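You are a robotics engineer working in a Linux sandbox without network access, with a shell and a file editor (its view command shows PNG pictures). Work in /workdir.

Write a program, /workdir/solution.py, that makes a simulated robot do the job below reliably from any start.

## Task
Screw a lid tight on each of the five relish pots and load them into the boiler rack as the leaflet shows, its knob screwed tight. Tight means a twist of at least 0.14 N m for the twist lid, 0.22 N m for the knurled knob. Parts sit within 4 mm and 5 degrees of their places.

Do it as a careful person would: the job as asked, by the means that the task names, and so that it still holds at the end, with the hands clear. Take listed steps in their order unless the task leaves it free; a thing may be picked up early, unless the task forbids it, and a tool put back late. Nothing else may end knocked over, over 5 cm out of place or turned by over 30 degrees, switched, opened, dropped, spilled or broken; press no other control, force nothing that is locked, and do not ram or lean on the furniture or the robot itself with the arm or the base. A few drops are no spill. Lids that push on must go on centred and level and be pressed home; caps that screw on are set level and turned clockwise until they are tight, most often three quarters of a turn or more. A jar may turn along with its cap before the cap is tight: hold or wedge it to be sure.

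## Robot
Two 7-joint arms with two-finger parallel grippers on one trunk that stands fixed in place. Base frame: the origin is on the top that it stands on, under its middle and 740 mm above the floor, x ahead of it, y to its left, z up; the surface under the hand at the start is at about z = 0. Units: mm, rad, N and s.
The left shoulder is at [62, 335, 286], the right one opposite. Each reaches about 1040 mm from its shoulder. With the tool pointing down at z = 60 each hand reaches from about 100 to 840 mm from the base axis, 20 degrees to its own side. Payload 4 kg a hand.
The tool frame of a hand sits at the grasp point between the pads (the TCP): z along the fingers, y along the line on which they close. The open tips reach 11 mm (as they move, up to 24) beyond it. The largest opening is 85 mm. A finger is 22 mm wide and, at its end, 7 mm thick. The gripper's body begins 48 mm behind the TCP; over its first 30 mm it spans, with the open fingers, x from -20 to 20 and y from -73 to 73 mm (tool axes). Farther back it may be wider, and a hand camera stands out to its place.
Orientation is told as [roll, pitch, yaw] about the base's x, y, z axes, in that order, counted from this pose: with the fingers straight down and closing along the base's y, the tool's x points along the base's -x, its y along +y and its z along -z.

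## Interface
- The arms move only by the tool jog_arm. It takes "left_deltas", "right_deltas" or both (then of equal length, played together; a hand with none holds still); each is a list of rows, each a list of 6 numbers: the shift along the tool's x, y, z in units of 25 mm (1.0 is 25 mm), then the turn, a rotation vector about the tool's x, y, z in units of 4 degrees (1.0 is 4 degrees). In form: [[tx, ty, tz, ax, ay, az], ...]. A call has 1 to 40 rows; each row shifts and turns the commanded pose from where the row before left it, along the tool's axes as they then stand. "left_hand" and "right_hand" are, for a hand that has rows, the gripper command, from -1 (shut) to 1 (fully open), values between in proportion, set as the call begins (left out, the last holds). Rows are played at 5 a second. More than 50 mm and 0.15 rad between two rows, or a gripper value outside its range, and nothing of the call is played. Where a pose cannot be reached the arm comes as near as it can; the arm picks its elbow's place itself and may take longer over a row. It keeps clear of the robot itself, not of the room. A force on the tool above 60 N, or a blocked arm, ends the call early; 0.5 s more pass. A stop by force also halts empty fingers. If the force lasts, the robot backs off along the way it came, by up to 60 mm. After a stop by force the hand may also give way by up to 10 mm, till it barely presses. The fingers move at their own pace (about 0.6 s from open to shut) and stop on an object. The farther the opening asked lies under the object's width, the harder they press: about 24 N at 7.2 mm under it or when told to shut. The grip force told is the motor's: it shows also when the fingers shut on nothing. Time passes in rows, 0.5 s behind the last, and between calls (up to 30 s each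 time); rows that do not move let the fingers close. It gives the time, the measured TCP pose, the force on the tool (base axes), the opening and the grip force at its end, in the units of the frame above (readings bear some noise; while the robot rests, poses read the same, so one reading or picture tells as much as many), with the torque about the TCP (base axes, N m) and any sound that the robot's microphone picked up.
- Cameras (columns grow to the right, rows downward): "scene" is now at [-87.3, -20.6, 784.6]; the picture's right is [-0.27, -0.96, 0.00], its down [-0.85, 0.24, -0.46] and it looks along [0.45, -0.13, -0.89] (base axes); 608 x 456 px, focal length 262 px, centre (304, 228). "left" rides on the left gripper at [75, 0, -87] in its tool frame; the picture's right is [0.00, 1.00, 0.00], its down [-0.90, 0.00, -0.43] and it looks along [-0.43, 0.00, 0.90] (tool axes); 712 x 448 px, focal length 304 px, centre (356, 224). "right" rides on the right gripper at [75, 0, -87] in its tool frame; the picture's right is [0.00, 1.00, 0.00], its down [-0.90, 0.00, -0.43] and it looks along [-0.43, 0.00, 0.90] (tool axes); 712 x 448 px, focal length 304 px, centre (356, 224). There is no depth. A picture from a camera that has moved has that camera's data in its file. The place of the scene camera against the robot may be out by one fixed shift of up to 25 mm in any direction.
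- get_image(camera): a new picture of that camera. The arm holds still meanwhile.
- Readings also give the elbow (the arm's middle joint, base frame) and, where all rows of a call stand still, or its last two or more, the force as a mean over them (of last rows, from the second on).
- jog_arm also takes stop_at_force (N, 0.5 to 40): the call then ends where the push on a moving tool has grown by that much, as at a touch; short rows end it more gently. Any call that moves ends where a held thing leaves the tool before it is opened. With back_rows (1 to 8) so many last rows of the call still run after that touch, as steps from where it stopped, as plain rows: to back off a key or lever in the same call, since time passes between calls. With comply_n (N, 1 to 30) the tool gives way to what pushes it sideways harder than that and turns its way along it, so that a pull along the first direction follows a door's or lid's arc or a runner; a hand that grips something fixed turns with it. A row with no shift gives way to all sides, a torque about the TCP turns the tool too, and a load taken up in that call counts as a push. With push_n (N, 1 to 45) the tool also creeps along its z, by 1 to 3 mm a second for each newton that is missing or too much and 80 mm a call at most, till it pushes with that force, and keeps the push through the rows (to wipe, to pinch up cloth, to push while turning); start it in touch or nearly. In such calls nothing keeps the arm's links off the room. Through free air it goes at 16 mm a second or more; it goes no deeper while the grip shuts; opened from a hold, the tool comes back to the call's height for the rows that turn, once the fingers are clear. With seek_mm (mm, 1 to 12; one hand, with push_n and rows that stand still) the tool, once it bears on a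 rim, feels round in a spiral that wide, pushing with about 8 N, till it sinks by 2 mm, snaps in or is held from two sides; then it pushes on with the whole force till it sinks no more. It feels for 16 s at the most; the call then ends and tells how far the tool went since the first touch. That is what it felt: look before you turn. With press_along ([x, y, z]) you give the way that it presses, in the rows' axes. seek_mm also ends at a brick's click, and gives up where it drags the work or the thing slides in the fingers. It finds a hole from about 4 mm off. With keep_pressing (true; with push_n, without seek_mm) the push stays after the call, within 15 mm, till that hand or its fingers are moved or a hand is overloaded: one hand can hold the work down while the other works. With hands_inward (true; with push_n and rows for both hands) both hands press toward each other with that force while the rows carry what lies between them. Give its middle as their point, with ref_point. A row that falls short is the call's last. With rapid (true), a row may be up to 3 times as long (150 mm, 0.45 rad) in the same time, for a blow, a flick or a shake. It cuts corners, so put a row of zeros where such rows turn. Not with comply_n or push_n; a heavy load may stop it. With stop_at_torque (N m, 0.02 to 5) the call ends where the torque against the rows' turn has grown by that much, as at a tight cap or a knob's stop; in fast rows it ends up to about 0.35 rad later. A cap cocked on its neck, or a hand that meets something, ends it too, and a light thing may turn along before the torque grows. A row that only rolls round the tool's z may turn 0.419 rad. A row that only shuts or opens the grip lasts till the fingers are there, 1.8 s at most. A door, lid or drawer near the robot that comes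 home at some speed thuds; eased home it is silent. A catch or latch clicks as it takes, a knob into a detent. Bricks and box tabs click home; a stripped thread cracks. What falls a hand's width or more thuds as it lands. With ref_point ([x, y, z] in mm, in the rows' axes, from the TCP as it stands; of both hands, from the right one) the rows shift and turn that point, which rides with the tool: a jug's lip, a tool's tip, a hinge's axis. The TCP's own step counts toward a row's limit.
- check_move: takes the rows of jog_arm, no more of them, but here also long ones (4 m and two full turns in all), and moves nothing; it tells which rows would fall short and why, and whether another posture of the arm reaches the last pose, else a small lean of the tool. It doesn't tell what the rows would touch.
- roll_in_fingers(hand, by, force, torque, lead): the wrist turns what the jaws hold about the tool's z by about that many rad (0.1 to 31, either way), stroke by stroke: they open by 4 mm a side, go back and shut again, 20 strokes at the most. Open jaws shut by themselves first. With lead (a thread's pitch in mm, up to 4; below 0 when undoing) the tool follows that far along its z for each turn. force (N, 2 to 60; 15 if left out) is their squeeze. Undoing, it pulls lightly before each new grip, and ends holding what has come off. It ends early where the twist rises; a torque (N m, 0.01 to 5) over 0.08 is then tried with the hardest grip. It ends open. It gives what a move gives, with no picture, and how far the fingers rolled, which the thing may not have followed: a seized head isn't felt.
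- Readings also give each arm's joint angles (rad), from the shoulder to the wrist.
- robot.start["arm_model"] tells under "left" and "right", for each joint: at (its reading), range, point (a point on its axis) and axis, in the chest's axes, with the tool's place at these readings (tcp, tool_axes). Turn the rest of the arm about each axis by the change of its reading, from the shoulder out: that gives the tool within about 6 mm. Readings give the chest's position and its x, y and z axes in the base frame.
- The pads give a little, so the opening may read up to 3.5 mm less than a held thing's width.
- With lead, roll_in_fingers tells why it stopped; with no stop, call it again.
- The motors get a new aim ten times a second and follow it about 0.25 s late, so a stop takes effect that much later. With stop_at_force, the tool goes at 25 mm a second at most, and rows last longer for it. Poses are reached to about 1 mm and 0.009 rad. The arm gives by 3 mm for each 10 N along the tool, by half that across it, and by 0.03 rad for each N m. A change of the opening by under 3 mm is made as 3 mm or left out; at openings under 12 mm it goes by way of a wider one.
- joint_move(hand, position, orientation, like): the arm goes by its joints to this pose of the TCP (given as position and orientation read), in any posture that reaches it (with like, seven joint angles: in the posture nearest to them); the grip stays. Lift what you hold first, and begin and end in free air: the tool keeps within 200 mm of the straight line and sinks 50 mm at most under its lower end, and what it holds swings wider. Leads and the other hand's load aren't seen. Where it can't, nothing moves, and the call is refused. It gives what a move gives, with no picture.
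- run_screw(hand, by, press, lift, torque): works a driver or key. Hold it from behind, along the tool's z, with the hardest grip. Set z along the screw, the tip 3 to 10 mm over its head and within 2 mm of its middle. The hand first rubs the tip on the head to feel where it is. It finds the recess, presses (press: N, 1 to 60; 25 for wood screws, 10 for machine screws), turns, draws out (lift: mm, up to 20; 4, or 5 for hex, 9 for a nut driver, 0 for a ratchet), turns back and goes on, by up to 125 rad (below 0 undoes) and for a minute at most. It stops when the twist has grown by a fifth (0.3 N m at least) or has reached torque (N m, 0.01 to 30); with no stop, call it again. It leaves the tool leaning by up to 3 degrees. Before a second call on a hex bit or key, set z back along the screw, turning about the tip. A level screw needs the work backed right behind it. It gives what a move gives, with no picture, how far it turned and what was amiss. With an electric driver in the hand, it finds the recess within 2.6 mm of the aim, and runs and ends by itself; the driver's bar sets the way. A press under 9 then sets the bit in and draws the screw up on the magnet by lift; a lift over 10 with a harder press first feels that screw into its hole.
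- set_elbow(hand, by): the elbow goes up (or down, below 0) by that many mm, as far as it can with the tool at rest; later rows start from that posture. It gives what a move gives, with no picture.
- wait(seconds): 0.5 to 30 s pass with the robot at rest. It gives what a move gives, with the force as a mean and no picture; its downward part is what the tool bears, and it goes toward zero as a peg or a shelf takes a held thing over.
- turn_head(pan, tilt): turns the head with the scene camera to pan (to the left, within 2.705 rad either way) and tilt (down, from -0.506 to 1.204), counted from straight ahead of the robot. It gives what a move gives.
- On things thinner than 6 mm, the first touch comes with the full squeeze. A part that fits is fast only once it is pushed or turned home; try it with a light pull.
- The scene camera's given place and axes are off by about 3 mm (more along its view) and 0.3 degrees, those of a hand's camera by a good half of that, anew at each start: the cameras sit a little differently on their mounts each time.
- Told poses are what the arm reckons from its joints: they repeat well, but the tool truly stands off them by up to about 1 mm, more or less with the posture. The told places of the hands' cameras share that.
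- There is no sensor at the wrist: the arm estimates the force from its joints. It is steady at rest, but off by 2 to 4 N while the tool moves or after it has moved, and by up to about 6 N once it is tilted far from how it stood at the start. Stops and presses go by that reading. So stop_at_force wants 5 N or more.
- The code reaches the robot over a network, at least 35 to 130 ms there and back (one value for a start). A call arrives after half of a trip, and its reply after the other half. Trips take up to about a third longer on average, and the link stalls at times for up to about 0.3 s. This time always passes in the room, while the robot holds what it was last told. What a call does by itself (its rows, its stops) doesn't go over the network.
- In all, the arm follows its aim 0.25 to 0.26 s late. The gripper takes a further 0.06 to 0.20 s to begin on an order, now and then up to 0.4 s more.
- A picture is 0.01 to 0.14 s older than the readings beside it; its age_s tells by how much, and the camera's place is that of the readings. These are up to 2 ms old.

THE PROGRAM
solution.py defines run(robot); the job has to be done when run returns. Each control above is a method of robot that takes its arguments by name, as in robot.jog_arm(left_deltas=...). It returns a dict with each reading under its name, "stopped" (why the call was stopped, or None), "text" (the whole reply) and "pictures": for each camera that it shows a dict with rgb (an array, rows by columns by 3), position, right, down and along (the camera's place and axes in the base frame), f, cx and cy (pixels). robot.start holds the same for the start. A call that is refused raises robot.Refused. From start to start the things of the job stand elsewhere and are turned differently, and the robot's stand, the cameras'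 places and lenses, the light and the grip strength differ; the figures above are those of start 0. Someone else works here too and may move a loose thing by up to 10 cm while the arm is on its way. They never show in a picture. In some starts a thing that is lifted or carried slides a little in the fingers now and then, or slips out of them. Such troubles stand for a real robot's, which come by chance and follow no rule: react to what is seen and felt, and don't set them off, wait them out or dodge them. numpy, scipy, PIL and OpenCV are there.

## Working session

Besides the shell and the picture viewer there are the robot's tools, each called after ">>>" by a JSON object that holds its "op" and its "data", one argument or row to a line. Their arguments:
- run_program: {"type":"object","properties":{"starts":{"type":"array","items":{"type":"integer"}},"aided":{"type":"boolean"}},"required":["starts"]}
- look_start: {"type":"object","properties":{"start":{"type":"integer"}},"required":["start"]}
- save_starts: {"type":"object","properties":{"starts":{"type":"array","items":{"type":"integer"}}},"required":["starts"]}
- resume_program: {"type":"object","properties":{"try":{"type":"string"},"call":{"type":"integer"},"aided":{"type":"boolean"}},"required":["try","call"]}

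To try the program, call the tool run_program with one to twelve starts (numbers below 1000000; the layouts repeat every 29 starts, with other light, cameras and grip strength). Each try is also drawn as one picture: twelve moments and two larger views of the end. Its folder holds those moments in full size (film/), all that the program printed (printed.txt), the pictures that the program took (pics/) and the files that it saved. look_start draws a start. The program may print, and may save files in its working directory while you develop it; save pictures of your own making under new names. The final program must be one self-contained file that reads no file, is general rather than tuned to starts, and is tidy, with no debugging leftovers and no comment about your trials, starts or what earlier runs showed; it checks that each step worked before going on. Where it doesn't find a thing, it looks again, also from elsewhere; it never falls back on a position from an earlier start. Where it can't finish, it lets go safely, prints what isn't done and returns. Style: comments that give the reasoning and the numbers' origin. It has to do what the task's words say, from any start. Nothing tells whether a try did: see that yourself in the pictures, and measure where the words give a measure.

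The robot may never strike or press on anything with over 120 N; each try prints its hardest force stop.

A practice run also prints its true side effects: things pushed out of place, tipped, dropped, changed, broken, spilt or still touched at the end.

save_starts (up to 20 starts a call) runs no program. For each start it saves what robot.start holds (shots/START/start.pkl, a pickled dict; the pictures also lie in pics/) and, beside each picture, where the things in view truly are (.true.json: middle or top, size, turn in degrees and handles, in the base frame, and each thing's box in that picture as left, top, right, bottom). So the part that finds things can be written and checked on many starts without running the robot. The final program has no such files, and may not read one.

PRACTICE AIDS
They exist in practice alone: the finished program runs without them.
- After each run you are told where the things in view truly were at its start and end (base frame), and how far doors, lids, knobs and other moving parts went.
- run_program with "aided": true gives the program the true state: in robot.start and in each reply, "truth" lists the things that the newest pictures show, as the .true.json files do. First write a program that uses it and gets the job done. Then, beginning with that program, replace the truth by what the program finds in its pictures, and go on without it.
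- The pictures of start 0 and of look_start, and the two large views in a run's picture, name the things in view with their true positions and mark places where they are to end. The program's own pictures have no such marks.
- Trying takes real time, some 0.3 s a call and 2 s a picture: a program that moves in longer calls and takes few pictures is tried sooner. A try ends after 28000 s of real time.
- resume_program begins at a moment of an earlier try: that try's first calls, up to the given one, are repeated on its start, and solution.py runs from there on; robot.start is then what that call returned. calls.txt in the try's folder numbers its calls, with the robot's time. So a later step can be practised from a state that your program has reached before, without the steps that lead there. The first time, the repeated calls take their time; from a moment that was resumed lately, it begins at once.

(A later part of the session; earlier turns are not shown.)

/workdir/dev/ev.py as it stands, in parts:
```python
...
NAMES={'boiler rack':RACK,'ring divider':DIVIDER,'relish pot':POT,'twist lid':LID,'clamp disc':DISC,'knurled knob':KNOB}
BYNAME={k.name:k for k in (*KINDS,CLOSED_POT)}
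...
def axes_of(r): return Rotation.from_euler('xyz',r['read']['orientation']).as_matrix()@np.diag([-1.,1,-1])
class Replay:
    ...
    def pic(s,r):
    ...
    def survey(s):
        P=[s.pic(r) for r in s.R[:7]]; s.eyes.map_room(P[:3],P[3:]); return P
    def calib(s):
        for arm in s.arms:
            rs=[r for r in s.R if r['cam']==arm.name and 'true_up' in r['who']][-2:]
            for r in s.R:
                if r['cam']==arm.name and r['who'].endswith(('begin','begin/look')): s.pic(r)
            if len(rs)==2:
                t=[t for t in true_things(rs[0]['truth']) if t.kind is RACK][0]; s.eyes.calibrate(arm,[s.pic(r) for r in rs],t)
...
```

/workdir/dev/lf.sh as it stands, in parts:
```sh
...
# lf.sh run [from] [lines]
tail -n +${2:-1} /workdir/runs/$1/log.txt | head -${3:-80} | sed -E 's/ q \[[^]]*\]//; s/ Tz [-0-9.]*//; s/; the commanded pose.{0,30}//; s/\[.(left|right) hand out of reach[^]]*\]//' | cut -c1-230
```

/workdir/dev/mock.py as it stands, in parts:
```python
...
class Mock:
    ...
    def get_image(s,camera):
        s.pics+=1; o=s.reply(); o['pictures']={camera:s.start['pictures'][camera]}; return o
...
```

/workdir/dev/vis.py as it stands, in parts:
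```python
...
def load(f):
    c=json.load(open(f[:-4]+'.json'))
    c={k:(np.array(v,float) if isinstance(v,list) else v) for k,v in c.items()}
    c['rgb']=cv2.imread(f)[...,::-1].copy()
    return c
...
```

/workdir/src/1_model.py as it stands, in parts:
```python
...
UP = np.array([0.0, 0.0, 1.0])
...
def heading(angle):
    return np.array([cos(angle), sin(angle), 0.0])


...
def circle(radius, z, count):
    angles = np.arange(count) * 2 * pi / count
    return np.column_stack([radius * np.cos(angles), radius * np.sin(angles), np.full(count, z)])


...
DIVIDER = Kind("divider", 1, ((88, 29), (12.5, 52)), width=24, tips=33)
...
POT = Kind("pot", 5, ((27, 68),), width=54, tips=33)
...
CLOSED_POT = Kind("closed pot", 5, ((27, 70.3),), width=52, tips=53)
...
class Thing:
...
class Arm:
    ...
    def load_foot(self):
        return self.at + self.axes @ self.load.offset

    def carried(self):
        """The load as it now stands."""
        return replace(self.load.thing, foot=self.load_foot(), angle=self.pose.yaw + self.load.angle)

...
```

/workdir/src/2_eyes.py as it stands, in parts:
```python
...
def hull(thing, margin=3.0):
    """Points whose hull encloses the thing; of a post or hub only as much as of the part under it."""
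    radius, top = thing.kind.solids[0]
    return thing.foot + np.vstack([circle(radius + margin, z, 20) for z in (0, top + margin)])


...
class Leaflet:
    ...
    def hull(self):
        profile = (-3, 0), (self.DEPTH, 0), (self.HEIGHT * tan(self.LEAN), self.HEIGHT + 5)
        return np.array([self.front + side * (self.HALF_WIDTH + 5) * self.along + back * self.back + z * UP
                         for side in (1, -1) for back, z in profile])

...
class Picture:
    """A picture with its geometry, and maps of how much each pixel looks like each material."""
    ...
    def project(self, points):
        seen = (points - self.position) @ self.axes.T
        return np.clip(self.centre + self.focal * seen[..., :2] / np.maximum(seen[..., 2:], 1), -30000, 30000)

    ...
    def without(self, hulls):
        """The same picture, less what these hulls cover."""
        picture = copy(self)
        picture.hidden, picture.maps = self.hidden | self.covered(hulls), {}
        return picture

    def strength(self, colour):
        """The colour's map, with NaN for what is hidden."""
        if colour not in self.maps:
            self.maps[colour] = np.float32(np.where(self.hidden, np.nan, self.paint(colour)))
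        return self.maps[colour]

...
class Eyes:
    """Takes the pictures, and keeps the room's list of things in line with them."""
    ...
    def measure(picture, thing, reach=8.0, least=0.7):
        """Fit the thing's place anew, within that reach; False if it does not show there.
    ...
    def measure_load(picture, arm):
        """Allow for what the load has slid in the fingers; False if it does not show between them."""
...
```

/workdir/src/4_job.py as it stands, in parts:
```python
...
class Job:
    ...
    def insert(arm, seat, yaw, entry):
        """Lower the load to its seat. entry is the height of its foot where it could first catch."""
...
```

```bash
cd /workdir && sed -n 296,350p runs/049_start223/calls.txt | tr '\n' ';'; python - <<'EOF'
from PIL import Image
import glob
fs=['304_right','306_right','314_right','343_left']
W=Image.new('RGB',(1424,896))
for i,f in enumerate(fs): W.paste(Image.open(f'/workdir/runs/049_start223/pics/{f}.png'),((i%2)*712,(i//2)*448))
W.save('/workdir/v/a.png')
EOF
grep -n "set_lid" runs/050_start223/log.txt | sed -n 12,40p | sed -E 's/ q \[[^]]*\]//; s/; the commanded pose.{0,30}//' | cut -c1-250
```

```text
296 552.3 s jog_arm;297 553.5 s jog_arm;298 555.3 s jog_arm;299 555.6 s check_move;300 557.8 s jog_arm;301 559.8 s jog_arm;302 560.2 s check_move;303 564.4 s jog_arm;304 564.5 s get_image;305 565.7 s jog_arm;306 565.8 s get_image;307 566.6 s check_move;308 569.2 s jog_arm;309 569.3 s get_image;310 570.0 s check_move;311 575.4 s jog_arm;312 575.8 s check_move;313 578.0 s jog_arm;314 580.2 s jog_arm;315 581.6 s jog_arm;316 581.7 s get_image;317 582.5 s check_move;318 584.6 s jog_arm;319 586.0 s jog_arm;320 586.1 s get_image;321 594.4 s check_move;322 596.8 s jog_arm;323 598.2 s jog_arm;324 601.8 s jog_arm;325 603.7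 s jog_arm;326 605.6 s jog_arm;327 606.2 s check_move;328 608.4 s jog_arm;329 609.6 s jog_arm;330 611.4 s jog_arm;331 612.4 s check_move;332 614.4 s jog_arm;333 618.4 s jog_arm;334 619.6 s jog_arm;335 620.8 s jog_arm;336 622.2 s jog_arm;337 624.0 s jog_arm;338 624.4 s check_move;339 626.6 s jog_arm;340 628.6 s jog_arm;341 629.0 s check_move;342 633.2 s jog_arm;343 633.3 s get_image;344 634.5 s jog_arm;345 634.6 s get_image;346 635.5 s check_move;347 638.0 s jog_arm;348 638.1 s get_image;349 638.9 s check_move;350 644.3 s jog_arm;232:194 360.5 r  set_lid/insert/go dz102 a-0  [510.1, 36.3, 103.0] F [-1.0, -0.1, -0.6] Tz 0.14 w 52.5 31.6   P(511,36,4 y-89 t0) L(510,36,79 y157 t0)
233:195 362.7 r  set_lid/insert/feel dz16 a0 {'stop_at_force': 7} [510.2, 36.2, 90.1] F [-1.6, -1.0, 5.0] Tz 0.13 w 52.5 31.8   P(511,36,4 y-89 t0) L(511,36,66 y156 t0)
234:196 364.3 r  set_lid/press dz0 a0 {'push_n': 6} [510.3, 36.2, 90.1] F [-1.5, -1.2, 5.0] Tz 0.14 w 52.5 31.7   P(511,36,4 y-89 t0) L(511,36,66 y156 t0)
235:197 369.3 r  set_lid/spin dz0 a170 {'push_n': 6} [511.2, 36.2, 87.3] F [-1.6, -0.5, 6.4] Tz 0.13 w 52.5 31.8   P(511,37,4 y-97 t0) L(511,37,63 y-14 t0)
236:198 370.1 r  set_lid/ease dz-2 a0  [511.2, 36.1, 87.3] F [0.7, 0.4, 3.1] Tz 0.05 w 52.5 31.0   P(511,37,4 y-97 t0) L(511,37,63 y-14 t0)
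237:199 371.3 r  set_lid/grip dz0 a0 {'right_hand': 0.41} [510.6, 36.1, 85.2] F [-0.2, 0.3, -0.7] Tz 0.12 w 60.0 0.0   P(511,37,4 y-97 t0) L(511,37,63 y-14 t0)
238:200 373.1 r  set_lid/go dz-100 a-0  [510.4, 36.4, 185.3] F [-0.6, 0.5, -1.1] Tz 0.19 w 60.0 0.0   
305:262 469.1 r  set_lid/fetch/pick/travel/take_way dz12 a32 {'right_hand': 1.0} [430.9, 26.6, 170.1] F [1.1, 0.8, -0.9] Tz 0.12 w 85.1 0.0   
306:263 471.4 r  set_lid/fetch/pick/travel/take_way dz14 a39  [341.3, 1.5, 155.8] F [-0.2, 1.7, -1.8] Tz -0.09 w 85.1 0.1   
307:264 472.7 r  set_lid/fetch/pick/travel/take_way dz2 a6  [327.2, -2.6, 154.0] F [0.4, 0.6, -0.8] Tz -0.15 w 85.1 0.0   
308:265 PIC right set_lid/fetch/pick/look
310:266 475.1 r  set_lid/fetch/pick/go dz109 a-0 {'right_hand': 0.6} [326.8, -3.4, 45.3] F [0.4, -0.1, 0.0] Tz -0.08 w 68.5 0.0   L(326,-3,0 y-149 t0)
311:267 PIC right set_lid/fetch/pick/look
313:268 477.2 r  set_lid/fetch/pick/take_hold/feel dz21 a-0 {'stop_at_force': 7} [326.5, -2.5, 23.4] F [-0.2, -0.9, 0.5] Tz -0.08 w 68.5 0.0   L(326,-3,0 y-149 t0)
314:269 479.1 r  set_lid/fetch/pick/take_hold/grip dz0 a0 {'right_hand': -1.0} [326.5, -2.6, 23.3] F [-0.2, -0.9, 0.7] Tz -0.08 w 52.5 31.5   L(326,-3,0 y-149 t0)
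315:270 480.7 r  set_lid/fetch/pick/go dz-15 a-0  [326.5, -2.6, 38.3] F [-0.1, 1.3, -3.2] Tz 0.01 w 52.5 31.3   L(326,-3,15 y-149 t0)
316:272 483.5 r  set_lid/bring/travel/take_way dz-125 a-5  [349.2, 8.9, 164.1] F [-1.7, 0.5, -0.8] Tz 0.0 w 52.5 32.0   
317:273 485.7 r  set_lid/bring/travel/take_way dz-31 a-33  [484.4, 76.2, 194.4] F [-1.8, -1.5, -1.3] Tz -0.01 w 52.5 31.4   
318:274 487.3 r  set_lid/bring/travel/take_way dz-10 a-11  [529.8, 98.7, 204.7] F [-0.6, 0.5, -0.7] Tz 0.01 w 52.5 31.8   
319:275 PIC right set_lid/bring/look_at_rack/look
323:276 489.6 r  set_lid/insert/go dz103 a0  [529.6, 98.4, 102.5] F [0.6, -0.6, -1.3] Tz 0.1 w 52.5 31.4   P(530,98,4 y-26 t0) L(530,98,79 y-100 t0)
324:277 491.8 r  set_lid/insert/feel dz16 a-0 {'stop_at_force': 7} [530.0, 98.4, 89.1] F [-1.8, -0.8, 4.6] Tz -0.02 w 52.5 31.8   P(530,98,4 y-26 t0) L(530,98,66 y-100 t0)
325:278 493.4 r  set_lid/press dz0 a0 {'push_n': 6} [529.9, 98.5, 89.1] F [-1.1, -0.8, 5.8] Tz -0.02 w 52.5 31.9   P(530,98,4 y-26 t0) L(530,98,66 y-100 t0)
326:279 498.4 r  set_lid/spin dz0 a170 {'push_n': 6} [530.2, 98.4, 86.3] F [-1.1, -1.2, 5.2] Tz 0.24 w 52.5 32.1   P(530,99,4 y-32 t0) L(530,99,63 y91 t0)
327:280 499.2 r  set_lid/ease dz-2 a0  [530.2, 98.4, 86.3] F [0.0, -0.5, 2.2] Tz 0.19 w 52.5 31.8   P(530,99,4 y-32 t0) L(530,99,63 y90 t0)
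328:281 500.4 r  set_lid/grip dz0 a0 {'right_hand': 0.41} [529.2, 98.3, 84.3] F [0.1, 0.4, -0.3] Tz 0.03 w 60.5 0.0   P(530,99,4 y-32 t0) L(530,99,63 y90 t0)
329:282 502.2 r  set_lid/go dz-101 a-0  [529.9, 97.8, 184.8] F [-1.1, 1.3, -0.9] Tz 0.07 w 60.5 0.1   
385:334 584.4 l  set_lid/fetch/pick/travel/take_way dz246 a56  [284.6, 194.1, 155.1] F [0.8, -0.1, 0.4] Tz -0.04 w 85.1 0.1   
386:335 PIC left set_lid/fetch/pick/look
```

View /workdir/v/a.png

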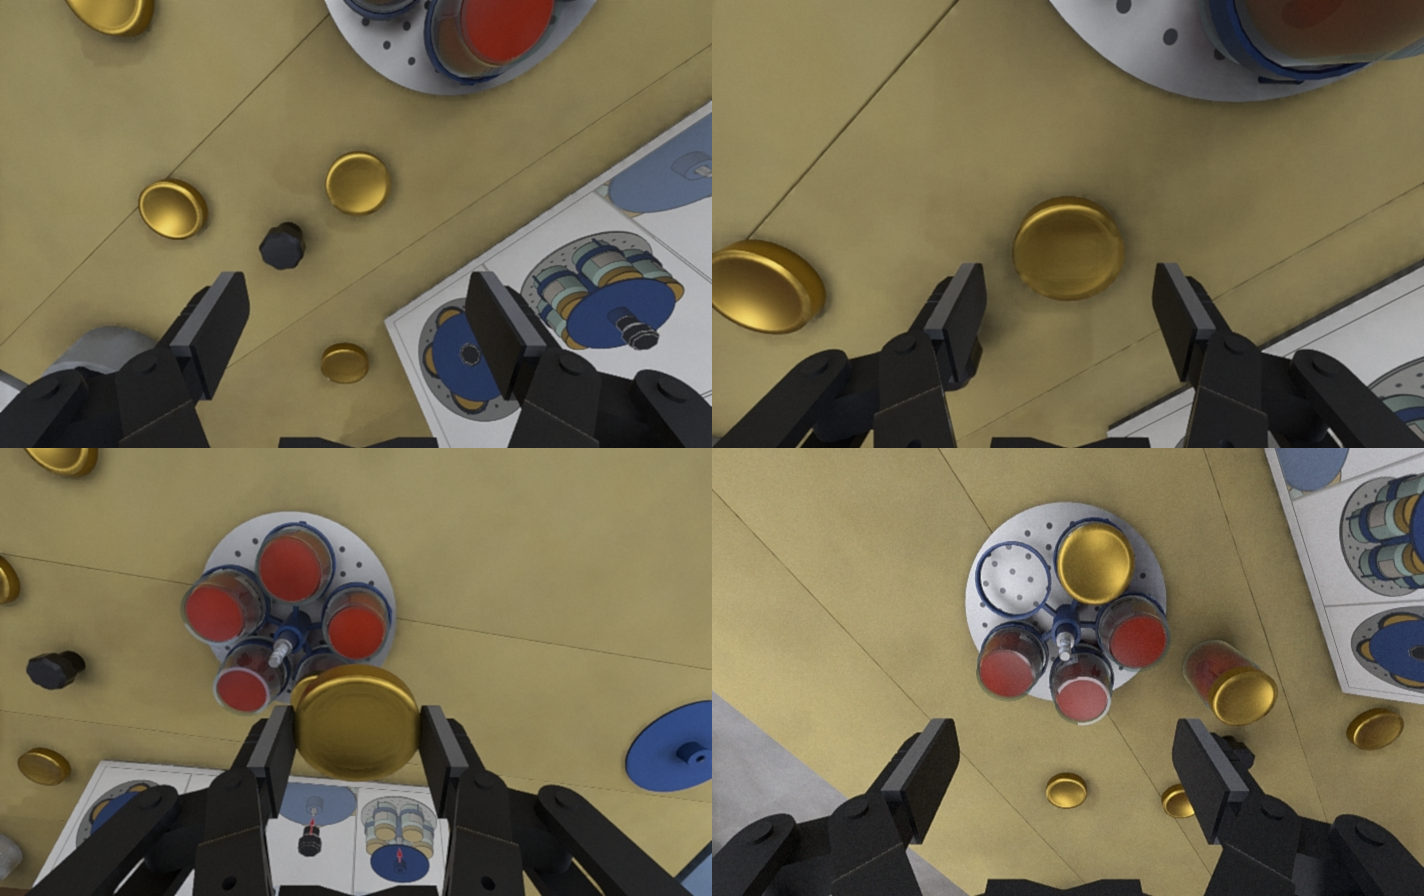

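```bash
cd /workdir && sed -n 255,304p runs/049_start223/calls.txt | tr '\n' ';'; echo; python - <<'EOF'
import json
for f in ['304_right','306_right','314_right','343_left']:
    d=json.load(open(f'/workdir/runs/049_start223/pics/{f}.json')); print(f,{k:d[k] for k in d if k in('position','age_s','clock')})
EOF
```

```text
255 441.6 s jog_arm;256 443.6 s jog_arm;257 444.4 s set_elbow;258 444.5 s get_image;259 446.8 s jog_arm;260 451.6 s jog_arm;261 452.8 s jog_arm;262 454.6 s jog_arm;263 454.7 s get_image;264 456.4 s check_move;265 458.6 s jog_arm;266 460.8 s jog_arm;267 462.2 s jog_arm;268 462.2 s get_image;269 464.3 s jog_arm;270 464.4 s get_image;271 466.4 s jog_arm;272 468.1 s jog_arm;273 469.7 s jog_arm;274 470.3 s check_move;275 472.5 s jog_arm;276 474.6 s jog_arm;277 476.2 s jog_arm;278 476.3 s get_image;279 478.6 s jog_arm;280 480.0 s jog_arm;281 497.2 s jog_arm;282 498.7 s jog_arm;283 515.9 s jog_arm;284 517.3 s jog_arm;285 534.5 s jog_arm;286 536.0 s jog_arm;287 537.5 s jog_arm;288 539.3 s jog_arm;289 540.0 s check_move;290 542.2 s jog_arm;291 543.1 s set_elbow;292 545.3 s jog_arm;293 546.9 s jog_arm;294 549.6 s jog_arm;295 550.9 s jog_arm;296 552.3 s jog_arm;297 553.5 s jog_arm;298 555.3 s jog_arm;299 555.6 s check_move;300 557.8 s jog_arm;301 559.8 s jog_arm;302 560.2 s check_move;303 564.4 s jog_arm;304 564.5 s get_image;
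304_right {'position': [374.8, 56.4, 240.7], 'age_s': 0.038}
306_right {'position': [374.3, 55.3, 131.9], 'age_s': 0.027}
314_right {'position': [518.9, 172.0, 291.8], 'age_s': 0.038}
343_left {'position': [541.9, 39.6, 286.4], 'age_s': 0.051}
```

```bash
cd /workdir && cat > solution.py <<'EOF'
def run(robot):
    s=robot.start
    print({k:v for k,v in s.items() if k.startswith('right_') and 'joint' not in k}, s.get('stopped'))
    print([l for l in s['text'].split('\n') if not l.startswith(('left_','right_','chest','clock','head'))][:6])
    o=robot.get_image(camera='right')
    for t in o['truth']:
        if t['name'] in('twist lid','relish pot') and abs(t['centre'][0]-530)<40 and abs(t['centre'][1]-98)<40: print(t)
EOF
```

```text
(no output)
```

>>> {"op": "resume_program", "data": {
  "try": "049_start223",
  "call": 277,
  "aided": true
}}

```text
start 223: the program ran to its end; ended at 476 s after 1 calls; force stops 0; side effects: sk twist4 is still touched; picture: runs/051_start223/film.png
truly, at the start (base frame, mm): boiler rack middle [477.0, 80.0, 52.0], turned -179.0 degrees; ring divider middle [43.0, 158.0, 26.0], turned -12.0 degrees; relish pot middle [631.0, 5.0, 34.0], turned 174.0 degrees; relish pot middle [718.0, 260.0, 34.0], turned 125.0 degrees; relish pot middle [774.0, 62.0, 34.0], turned 58.0 degrees; relish pot middle [762.0, -102.0, 34.0], turned 64.0 degrees; relish pot middle [627.0, 255.0, 34.0], turned -52.0 degrees; clamp disc middle [946.0, -1.0, 9.0], turned -166.0 degrees; twist lid middle [315.0, 116.0, 6.0], turned 100.0 degrees; twist lid middle [193.0, 77.0, 6.0], turned -16.0 degrees; twist lid middle [284.0, 195.0, 6.0], turned 176.0 degrees; twist lid middle [188.0, -151.0, 6.0], turned 27.0 degrees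; twist lid middle [326.0, -3.0, 6.0], turned -149.0 degrees; knurled knob middle [249.0, -1.0, 17.0], turned 106.0 degrees; leaflet middle [472.0, -214.0, 133.0], turned -177.0 degrees
truly, at the end (base frame, mm): boiler rack middle [477.0, 80.0, 52.0], turned -179.0 degrees; ring divider middle [472.0, 82.0, 30.0], turned -106.0 degrees; relish pot middle [511.0, 36.0, 38.0], turned -59.0 degrees; relish pot middle [424.0, 96.0, 38.0], turned 114.0 degrees; relish pot middle [477.0, 135.0, 38.0], turned -11.0 degrees; relish pot middle [445.0, 35.0, 38.0], turned 102.0 degrees; relish pot middle [530.0, 98.0, 38.0], turned -26.0 degrees; clamp disc middle [946.0, -1.0, 9.0], turned -166.0 degrees; twist lid middle [511.0, 36.0, 69.0], turned 6.0 degrees; twist lid middle [193.0, 77.0, 6.0], turned -16.0 degrees; twist lid middle [284.0, 195.0, 6.0], turned 176.0 degrees; twist lid middle [188.0, -151.0, 6.0], turned 27.0 degrees; twist lid middle [531.0, 98.0, 186.0], turned -100.0 degrees; knurled knob middle [249.0, -1.0, 17.0], turned 106.0 degrees; leaflet middle [472.0, -214.0, 133.0], turned -177.0 degrees
{'right_position': [530.4, 97.4, 205.0], 'right_orientation': [0.0, -0.002, -1.405], 'right_wrist_force': [-2.5, -0.9, -0.8], 'right_mean force': [-2.08, -0.51, -0.74], 'right_ft_torque': [-0.04, -0.09, 0.18], 'right_grip_width': 52.5, 'right_gripper_force': 31.4, 'right_elbow': [314.9, -127.9, 553.1]} None
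["right joints allow a turn about the tool's z of: [4.363, -2.269]"]
{'name': 'relish pot', 'centre': [530.0, 98.0, 38.0], 'size': [54.0, 54.0, 68.0], 'yaw': -26.0, 'tilt': 0, 'foot_top_z': [4.0, 72.0]}
{'name': 'twist lid', 'centre': [531.0, 98.0, 186.0], 'size': [53.0, 53.0, 11.0], 'yaw': -100.0, 'tilt': 0, 'foot_top_z': [181.0, 192.0]}
```

>>> {"op": "resume_program", "data": {
  "try": "049_start223",
  "call": 280,
  "aided": true
}}

```text
start 223: the program ran to its end; ended at 480 s after 1 calls; force stops 0; side effects: sk twist4 is still touched; picture: runs/052_start223/film.png
truly, at the start (base frame, mm): boiler rack middle [477.0, 80.0, 52.0], turned -179.0 degrees; ring divider middle [43.0, 158.0, 26.0], turned -12.0 degrees; relish pot middle [631.0, 5.0, 34.0], turned 174.0 degrees; relish pot middle [718.0, 260.0, 34.0], turned 125.0 degrees; relish pot middle [774.0, 62.0, 34.0], turned 58.0 degrees; relish pot middle [762.0, -102.0, 34.0], turned 64.0 degrees; relish pot middle [627.0, 255.0, 34.0], turned -52.0 degrees; clamp disc middle [946.0, -1.0, 9.0], turned -166.0 degrees; twist lid middle [315.0, 116.0, 6.0], turned 100.0 degrees; twist lid middle [193.0, 77.0, 6.0], turned -16.0 degrees; twist lid middle [284.0, 195.0, 6.0], turned 176.0 degrees; twist lid middle [188.0, -151.0, 6.0], turned 27.0 degrees; twist lid middle [326.0, -3.0, 6.0], turned -149.0 degrees; knurled knob middle [249.0, -1.0, 17.0], turned 106.0 degrees; leaflet middle [472.0, -214.0, 133.0], turned -177.0 degrees
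truly, at the end (base frame, mm): boiler rack middle [477.0, 81.0, 52.0], turned -179.0 degrees; ring divider middle [472.0, 82.0, 30.0], turned -106.0 degrees; relish pot middle [511.0, 36.0, 38.0], turned -59.0 degrees; relish pot middle [424.0, 96.0, 38.0], turned 114.0 degrees; relish pot middle [477.0, 135.0, 38.0], turned -11.0 degrees; relish pot middle [445.0, 35.0, 38.0], turned 102.0 degrees; relish pot middle [530.0, 98.0, 38.0], turned -26.0 degrees; clamp disc middle [946.0, -1.0, 9.0], turned -166.0 degrees; twist lid middle [511.0, 36.0, 69.0], turned 6.0 degrees; twist lid middle [193.0, 77.0, 6.0], turned -16.0 degrees; twist lid middle [284.0, 195.0, 6.0], turned 176.0 degrees; twist lid middle [188.0, -151.0, 6.0], turned 27.0 degrees; twist lid middle [531.0, 93.0, 73.0], turned -101.0 degrees; knurled knob middle [249.0, -1.0, 17.0], turned 106.0 degrees; leaflet middle [472.0, -214.0, 133.0], turned -177.0 degrees
{'right_position': [531.2, 92.4, 91.7], 'right_orientation': [0.0, -0.002, -1.407], 'right_wrist_force': [-0.5, -0.3, 1.1], 'right_ft_torque': [0.1, 0.11, 0.1], 'right_grip_width': 52.5, 'right_gripper_force': 32.1, 'right_elbow': [335.1, -119.0, 525.2]} stopped in row 4 (right hand): the force on the tool changed by as much as was asked; the commanded pose now lies on the row's line, as far along as the tool got
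["right joints allow a turn about the tool's z of: [4.538, -2.443]", "stopped in row 4 (right hand): the force on the tool changed by as much as was asked; the commanded pose now lies on the row's line, as far along as the tool got"]
{'name': 'relish pot', 'centre': [530.0, 98.0, 38.0], 'size': [54.0, 54.0, 68.0], 'yaw': -26.0, 'tilt': 0, 'foot_top_z': [4.0, 72.0]}
{'name': 'twist lid', 'centre': [531.0, 93.0, 73.0], 'size': [53.0, 53.0, 11.0], 'yaw': -101.0, 'tilt': 17, 'foot_top_z': [58.0, 89.0]}
```

```bash
cd /workdir && cat dev/ev.py | head -70; cat runs/049_start223/pics/314_right.json; grep -n "LOAD lid" runs/040_*/log.txt runs/050*/log.txt | sed -E 's/.*LOAD/LOAD/' | grep -v "slid \[0.0, 0.0, 0.0\]" | grep -v "slid \[-\?0.0, -\?0.0, -\?0.0\]" | head -30
```

```text
"""common for evaluation: replays logged pictures through Eyes"""
import sys,types,re,time,warnings; sys.path.insert(0,'/workdir/dev')
from ds import *; import vis
S=types.ModuleType('S'); sys.modules['S']=S
exec(''.join(open('/workdir/src/'+f).read() for f in ['1_model.py','2_eyes.py','3_room.py']),S.__dict__)
from S import *
from scipy.spatial.transform import Rotation
NAMES={'boiler rack':RACK,'ring divider':DIVIDER,'relish pot':POT,'twist lid':LID,'clamp disc':DISC,'knurled knob':KNOB}
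BYNAME={k.name:k for k in (*KINDS,CLOSED_POT)}
def true_things(truth):
    out=[]
    for t in truth:
        if t['name'] in NAMES:
            k=NAMES[t['name']]; foot=np.array([*t['centre'][:2],t['foot_top_z'][0]],float); a=radians(t['yaw'])
            if k is DIVIDER: a-=pi/2; foot-=6.3*heading(a)
            out.append(Thing(k,foot,a)); out[-1].tilt=t['tilt']
    return out
def axes_of(r): return Rotation.from_euler('xyz',r['read']['orientation']).as_matrix()@np.diag([-1.,1,-1])
class Replay:
    def __init__(s,run):
        s.R=index(run); s.readings={}
        for h,sd in(('left',1),('right',-1)):
            az=-sd*radians(10); s.readings.update({h+'_position':[60+380*cos(az),330*sd+380*sin(az),400],h+'_orientation':[0,0,wrap(az+pi)],h+'_grip_width':85,h+'_joint angles':[0]*7})
        s.arms=[Arm(s,'left'),Arm(s,'right')]; s.room=Room(s.arms); s.eyes=Eyes(s,s.room)
    def call(s,name,**k):
        if name=='get_image': c=picture(s.r); s.rgb=c['rgb']; return dict(pictures={k['camera']:c})
    def pic(s,r):
        s.r=r
        if r['cam']=='scene': p=s.eyes.from_head(0)
        else:
            for k,v in r['read'].items(): s.readings[r['cam']+'_'+k]=v
            s.arm=arm=s.arms[r['cam']=='right']; arm.aim_at,arm.aim_axes=arm.at,arm.axes
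            for a in s.arms: a.load=None
            if r['load']: l=r['load']; arm.load=Load(Thing(BYNAME[l['kind']],np.zeros(3)),np.array(l['offset']),l['lean'],l['angle'])
            p=s.eyes.from_hand(arm)
        p.rgb=s.rgb; return p
    def survey(s):
        P=[s.pic(r) for r in s.R[:7]]; s.eyes.map_room(P[:3],P[3:]); return P
    def calib(s):
        for arm in s.arms:
            rs=[r for r in s.R if r['cam']==arm.name and 'true_up' in r['who']][-2:]
            for r in s.R:
                if r['cam']==arm.name and r['who'].endswith(('begin','begin/look')): s.pic(r)
            if len(rs)==2:
                t=[t for t in true_things(rs[0]['truth']) if t.kind is RACK][0]; s.eyes.calibrate(arm,[s.pic(r) for r in rs],t)
    def all_truth(s,n=12):
        th={}
        for r in s.R[:n]:
            for t in true_things(r['truth']): th[t.kind.name,tuple(t.foot.round())]=t
        return list(th.values())
    def true_leaflet(s):
        leaf=[t for r in s.R[:7] for t in r['truth'] if t['name']=='leaflet' and np.hypot(*t['centre'][:2])<750 and t['centre'][0]>300][0]
        a=radians(leaf['yaw'])+pi/2; return Leaflet(np.array([*leaf['centre'][:2],0])-96*heading(a),a)
{"position": [518.9, 172.0, 291.8], "right": [0.9862, 0.1655, -0.0006], "down": [0.1496, -0.8895, 0.4318], "along": [0.0709, -0.426, -0.9019], "f": 304.2, "cx": 356.0, "cy": 224.0, "age_s": 0.038}LOAD lid True slid [-2.2, -1.4, -6.2] err [-2.5, -2.0, -1.2] yaw -114.0 tilt 4.0
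```

```bash
cd /workdir && cat > dev/one.py <<'EOF'
import sys; sys.path.insert(0,'/workdir/dev')
from ev import *
import json
from PIL import Image
X=Replay('050_start223'); X.survey(); X.calib()
r=[r for r in X.R if r['n']==275][0]
print(r['load'],r['read'],X.eyes.shifts['right'])
def shot(f):
    d=json.load(open(f+'.json')); d['rgb']=np.array(Image.open(f+'.png').convert('RGB')); return d
for name in ('dev','final'):
    if name=='final':
        r=dict(r,read=dict(position=[530.4,97.4,205.0],orientation=[0,-0.002,-1.405],grip_width=52.5))
        X.call=lambda name,**k: (setattr(X,'rgb',None),dict(pictures={'right':shot('/workdir/runs/049_start223/pics/314_right')}))[1]
    p=X.pic(r); arm=X.arm; f=arm.load_foot()
    sc=Picture.scores; L=[]
    def sc2(*a,**k): o=sc(*a,**k); L.append(o); return o
    Picture.scores=sc2
    print(name,Eyes.measure_load(p,arm),(arm.load_foot()-f).round(1),L[-1]); Picture.scores=sc
    pot=Thing(POT,np.array([530,98,4.]));print(Eyes.measure(p.without([hull(arm.carried())]),pot,reach=4),pot.foot)
im=np.array(Image.open('/workdir/runs/049_start223/pics/314_right.png').convert('RGB'))
g=np.nan_to_num(p.strength('gold'),nan=0.3)
a=cv2.resize(im[190:350,270:450],None,fx=4,fy=4); b=cv2.resize(np.uint8(g[190:350,270:450]*255),None,fx=4,fy=4)[...,None].repeat(3,2)
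for foot,c in((f,(0,255,0)),(arm.load_foot(),(255,0,0))):
    for z in(-.7,9):
        for q in p.project(foot+circle(25.8,z,36)): cv2.circle(a,tuple(np.int32((q-[270,190]+.5)*4)),2,c,-1)
Image.fromarray(np.hstack([a,b])).save('/workdir/v/a.png')
EOF
python dev/one.py 2>&1 | tail
```

```text
{'kind': 'lid', 'offset': [-0.5645710763376128, 0.0, 23.3], 'lean': 0.0, 'angle': -0.8869849187818983} {'position': [529.8, 98.7, 204.7], 'orientation': [0.004, -0.003, -1.402], 'grip_width': 52.5} [-0.88729156 -0.64816533  4.1191996 ]
dev True [0. 0. 0.] [0.76657337 0.79205619]
True [529.625  97.25    4.   ]
final True [-1.   6.1 11.1] [0.78947367 0.91711133]
True [530.125  98.25    4.   ]
```

View /workdir/v/a.png

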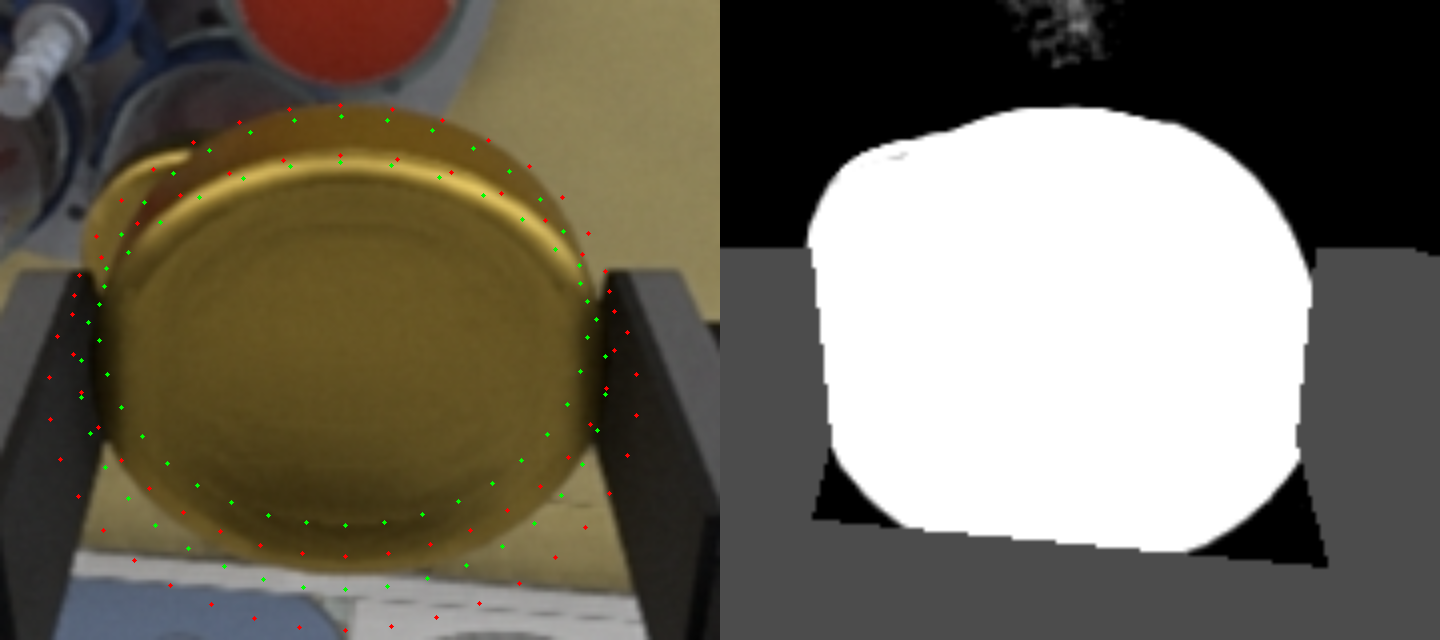

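```bash
cd /workdir && cat dev/ds.py | head -30; cat > dev/slides.py <<'EOF'
import sys; sys.path.insert(0,'/workdir/dev')
from ev import *
import json,glob,collections
out=collections.defaultdict(list)
for f in sorted(glob.glob('/workdir/runs/*/pics.jsonl')):
    run=f.split('/')[-2]
    if int(run[:3])<24: continue
    for r in map(json.loads,open(f)):
        if not r['load'] or not r['truth'] or 'turn_up' in r['who']: continue
        A=axes_of(r); at=np.array(r['read']['position']); k=BYNAME.get(r['load']['kind'])
        exp=at+A@np.array(r['load']['offset'])
        T=[t for t in r['truth'] if NAMES.get(t['name']) is (POT if k is CLOSED_POT else k)]
        if not T: continue
        t=min(T,key=lambda t:np.linalg.norm(np.array(t['centre'])-exp-UP*k.height/2))
        c=np.array(t['centre'],float)-UP*t['size'][2]/2
        if k is DIVIDER: c-=6.3*heading(radians(t['yaw']-90))
        d=c-exp; y=A[:,1]; fw=np.cross(UP,y)
        out[k.name].append((run,r['n'],d@fw,d@y,d[2],t['tilt'],r['load']['lean']))
for k,v in out.items():
    a=np.array([x[2:] for x in v]); ok=np.linalg.norm(a[:,:3],axis=1)<2.8
    print(k,len(v),'normal mean',a[ok].mean(0).round(1)[:4],'sd',a[ok].std(0).round(1)[:4])
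    for x,o in zip(v,ok):
        if not o and np.linalg.norm(x[2:5])<40: print('   ',x[0],x[1],'fw %.1f y %.1f z %.1f tilt %d lean %.1f'%x[2:])
EOF
python dev/slides.py | head -120
```

```text
"""dataset of logged pictures with truth"""
import json,glob,os,cv2,numpy as np,pickle
def index(run):
    recs=[json.loads(l) for l in open(f'/workdir/runs/{run}/pics.jsonl')]
    files=sorted(f for f in glob.glob(f'/workdir/runs/{run}/pics/*.png') if not os.path.basename(f).startswith('000_'))
    meta={f:json.load(open(f[:-4]+'.json')) for f in files}
    out=[]
    for r in recs:
        m=[f for f in files if f.endswith(r['cam']+'.png') and np.allclose(meta[f]['position'],r['position'],atol=0.06)]
        if m: r['file']=m[0]; files.remove(m[0]); r['run']=run; out.append(r)
    return out
def picture(r):
    c=json.load(open(r['file'][:-4]+'.json')); c['rgb']=cv2.imread(r['file'])[...,::-1].copy(); return c
def runs(pat='0[12][168]_*'): return sorted(os.path.basename(os.path.dirname(f)) for f in glob.glob(f'/workdir/runs/{pat}/pics.jsonl'))
_c={}
def allrecs(pat='0[12][1238]_*'):
    return [r for run in runs(pat) for r in index(run)]
if __name__=='__main__':
    from collections import Counter
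    R=allrecs(); print(len(R),runs('0[12][18]_*')); print(Counter(r['who'].split('/')[-1] for r in R)); print(json.dumps({k:v for k,v in R[20].items() if k not in('truth','things')})); print(R[20]['truth'][0]); print(open(R[20]['file'][:-4]+'.json').read())
divider 64 normal mean [0.5 0.  0.  0.1] sd [1.  0.8 0.5 0.2]
    024_start10 97 fw 1.9 y 0.8 z -4.2 tilt 0 lean 0.2
    024_start2 45 fw 2.4 y -1.7 z 0.3 tilt 0 lean 0.0
    028_start141 60 fw 2.3 y 0.2 z 4.1 tilt 4 lean 0.2
    040_start203 45 fw 1.7 y -0.2 z -4.6 tilt 0 lean 0.0
pot 242 normal mean [ 0.4 -0.   0.   0.1] sd [1.  0.5 0.4 0.3]
    026_start117 197 fw 2.0 y 0.4 z -2.5 tilt 0 lean -0.3
    026_start119 147 fw 0.5 y -0.5 z -5.4 tilt 0 lean 0.0
    026_start122 145 fw -0.5 y -2.5 z -2.3 tilt 1 lean 0.7
    026_start131 147 fw 0.2 y -0.1 z -6.3 tilt 0 lean 0.0
    028_start135 140 fw 3.0 y 0.1 z 0.5 tilt 0 lean -0.3
    028_start137 133 fw 2.7 y 0.7 z -0.0 tilt 0 lean 0.0
    028_start142 193 fw 3.5 y 0.1 z -0.4 tilt 1 lean -0.2
    030_start122 142 fw -1.0 y -2.3 z -1.4 tilt 1 lean 0.7
    030_start136 91 fw -0.9 y 0.4 z -2.9 tilt 0 lean 0.0
    030_start151 75 fw 3.1 y -0.1 z 0.1 tilt 0 lean 0.0
    040_start211 126 fw -2.0 y -0.2 z -3.2 tilt 0 lean 0.0
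lid 275 normal mean [0.2 0.  0.  8.2] sd [ 0.9  0.4  0.4 37.2]
    024_start11 367 fw 1.2 y 0.7 z 7.0 tilt 1 lean 0.0
    026_start122 354 fw 0.0 y -0.1 z 6.6 tilt 2 lean 0.0
    026_start123 220 fw 3.1 y -0.2 z 0.4 tilt 0 lean 0.0
    026_start123 281 fw 2.7 y 0.8 z -0.2 tilt 0 lean 0.0
    028_start134 157 fw -0.3 y -0.1 z 4.6 tilt 0 lean 0.0
    028_start137 497 fw 1.2 y -0.8 z 2.7 tilt 1 lean 0.0
    028_start138 511 fw 0.0 y 1.1 z 4.3 tilt 179 lean 0.0
    028_start138 590 fw 1.1 y 0.3 z 6.5 tilt 180 lean 0.0
    031_start138 88 fw 0.3 y 0.1 z 2.9 tilt 0 lean 0.0
closed pot 461 normal mean [ 0.6 -0.   0.1  0.5] sd [1.1 0.5 0.5 0.6]
    024_start11 588 fw 2.9 y -0.3 z 0.5 tilt 0 lean 0.0
    024_start11 609 fw 3.3 y -0.0 z 0.1 tilt 0 lean 0.0
    024_start16 274 fw 6.1 y 0.6 z 7.1 tilt 1 lean 0.0
    024_start16 464 fw 2.9 y 0.2 z -0.1 tilt 0 lean 0.0
    024_start2 382 fw 3.2 y 0.1 z 0.3 tilt 1 lean 0.0
    026_start117 270 fw 3.0 y 0.6 z -0.2 tilt 0 lean 0.0
    026_start119 419 fw 3.1 y 1.0 z 0.9 tilt 1 lean 0.0
    026_start131 299 fw 3.3 y -0.1 z -0.5 tilt 0 lean 0.0
    028_start135 533 fw 2.8 y 0.4 z 1.1 tilt 4 lean 0.0
    028_start136 527 fw 3.1 y 0.1 z -0.3 tilt 1 lean 0.0
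    028_start136 550 fw 2.8 y -0.3 z 1.2 tilt 0 lean 0.0
    028_start141 242 fw 3.1 y 0.0 z -0.1 tilt 0 lean 0.0
    028_start141 492 fw 0.6 y 0.1 z 2.7 tilt 1 lean 0.0
    028_start144 450 fw 3.0 y 0.6 z -0.2 tilt 1 lean 0.0
    028_start144 455 fw 4.1 y -1.0 z 0.4 tilt 1 lean 0.0
    030_start136 365 fw 3.2 y 1.1 z 0.8 tilt 1 lean 0.0
    030_start136 398 fw 4.6 y 0.1 z 0.8 tilt 2 lean 0.0
    030_start136 518 fw 3.5 y 0.5 z 0.7 tilt 1 lean 0.0
    030_start136 602 fw 4.3 y -0.2 z -0.2 tilt 0 lean 0.0
    030_start144 438 fw 3.1 y -0.3 z 0.1 tilt 1 lean 0.0
    030_start151 283 fw 2.7 y -0.0 z 0.9 tilt 0 lean 0.0
    030_start151 366 fw 3.5 y 1.2 z 0.4 tilt 0 lean 0.0
    040_start203 207 fw 2.8 y 0.5 z -0.2 tilt 1 lean 0.0
    040_start205 357 fw 3.0 y -0.1 z -0.5 tilt 1 lean 0.0
    040_start205 597 fw 3.8 y -0.5 z -0.8 tilt 1 lean 0.0
    040_start207 559 fw 2.8 y 0.3 z 0.9 tilt 0 lean 0.0
disc 53 normal mean [-0.4 -0.1 -0.   0. ] sd [1.  0.6 0.4 0.2]
    024_start2 460 fw 2.7 y -1.3 z 0.0 tilt 0 lean 0.9
    028_start139 465 fw -1.2 y -2.6 z -0.1 tilt 0 lean 0.6
    030_start151 531 fw 3.5 y 0.8 z 0.4 tilt 0 lean 0.7
knob 46 normal mean [-0.2  0.1  0.2  0.2] sd [1.  0.4 0.4 0.4]
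```

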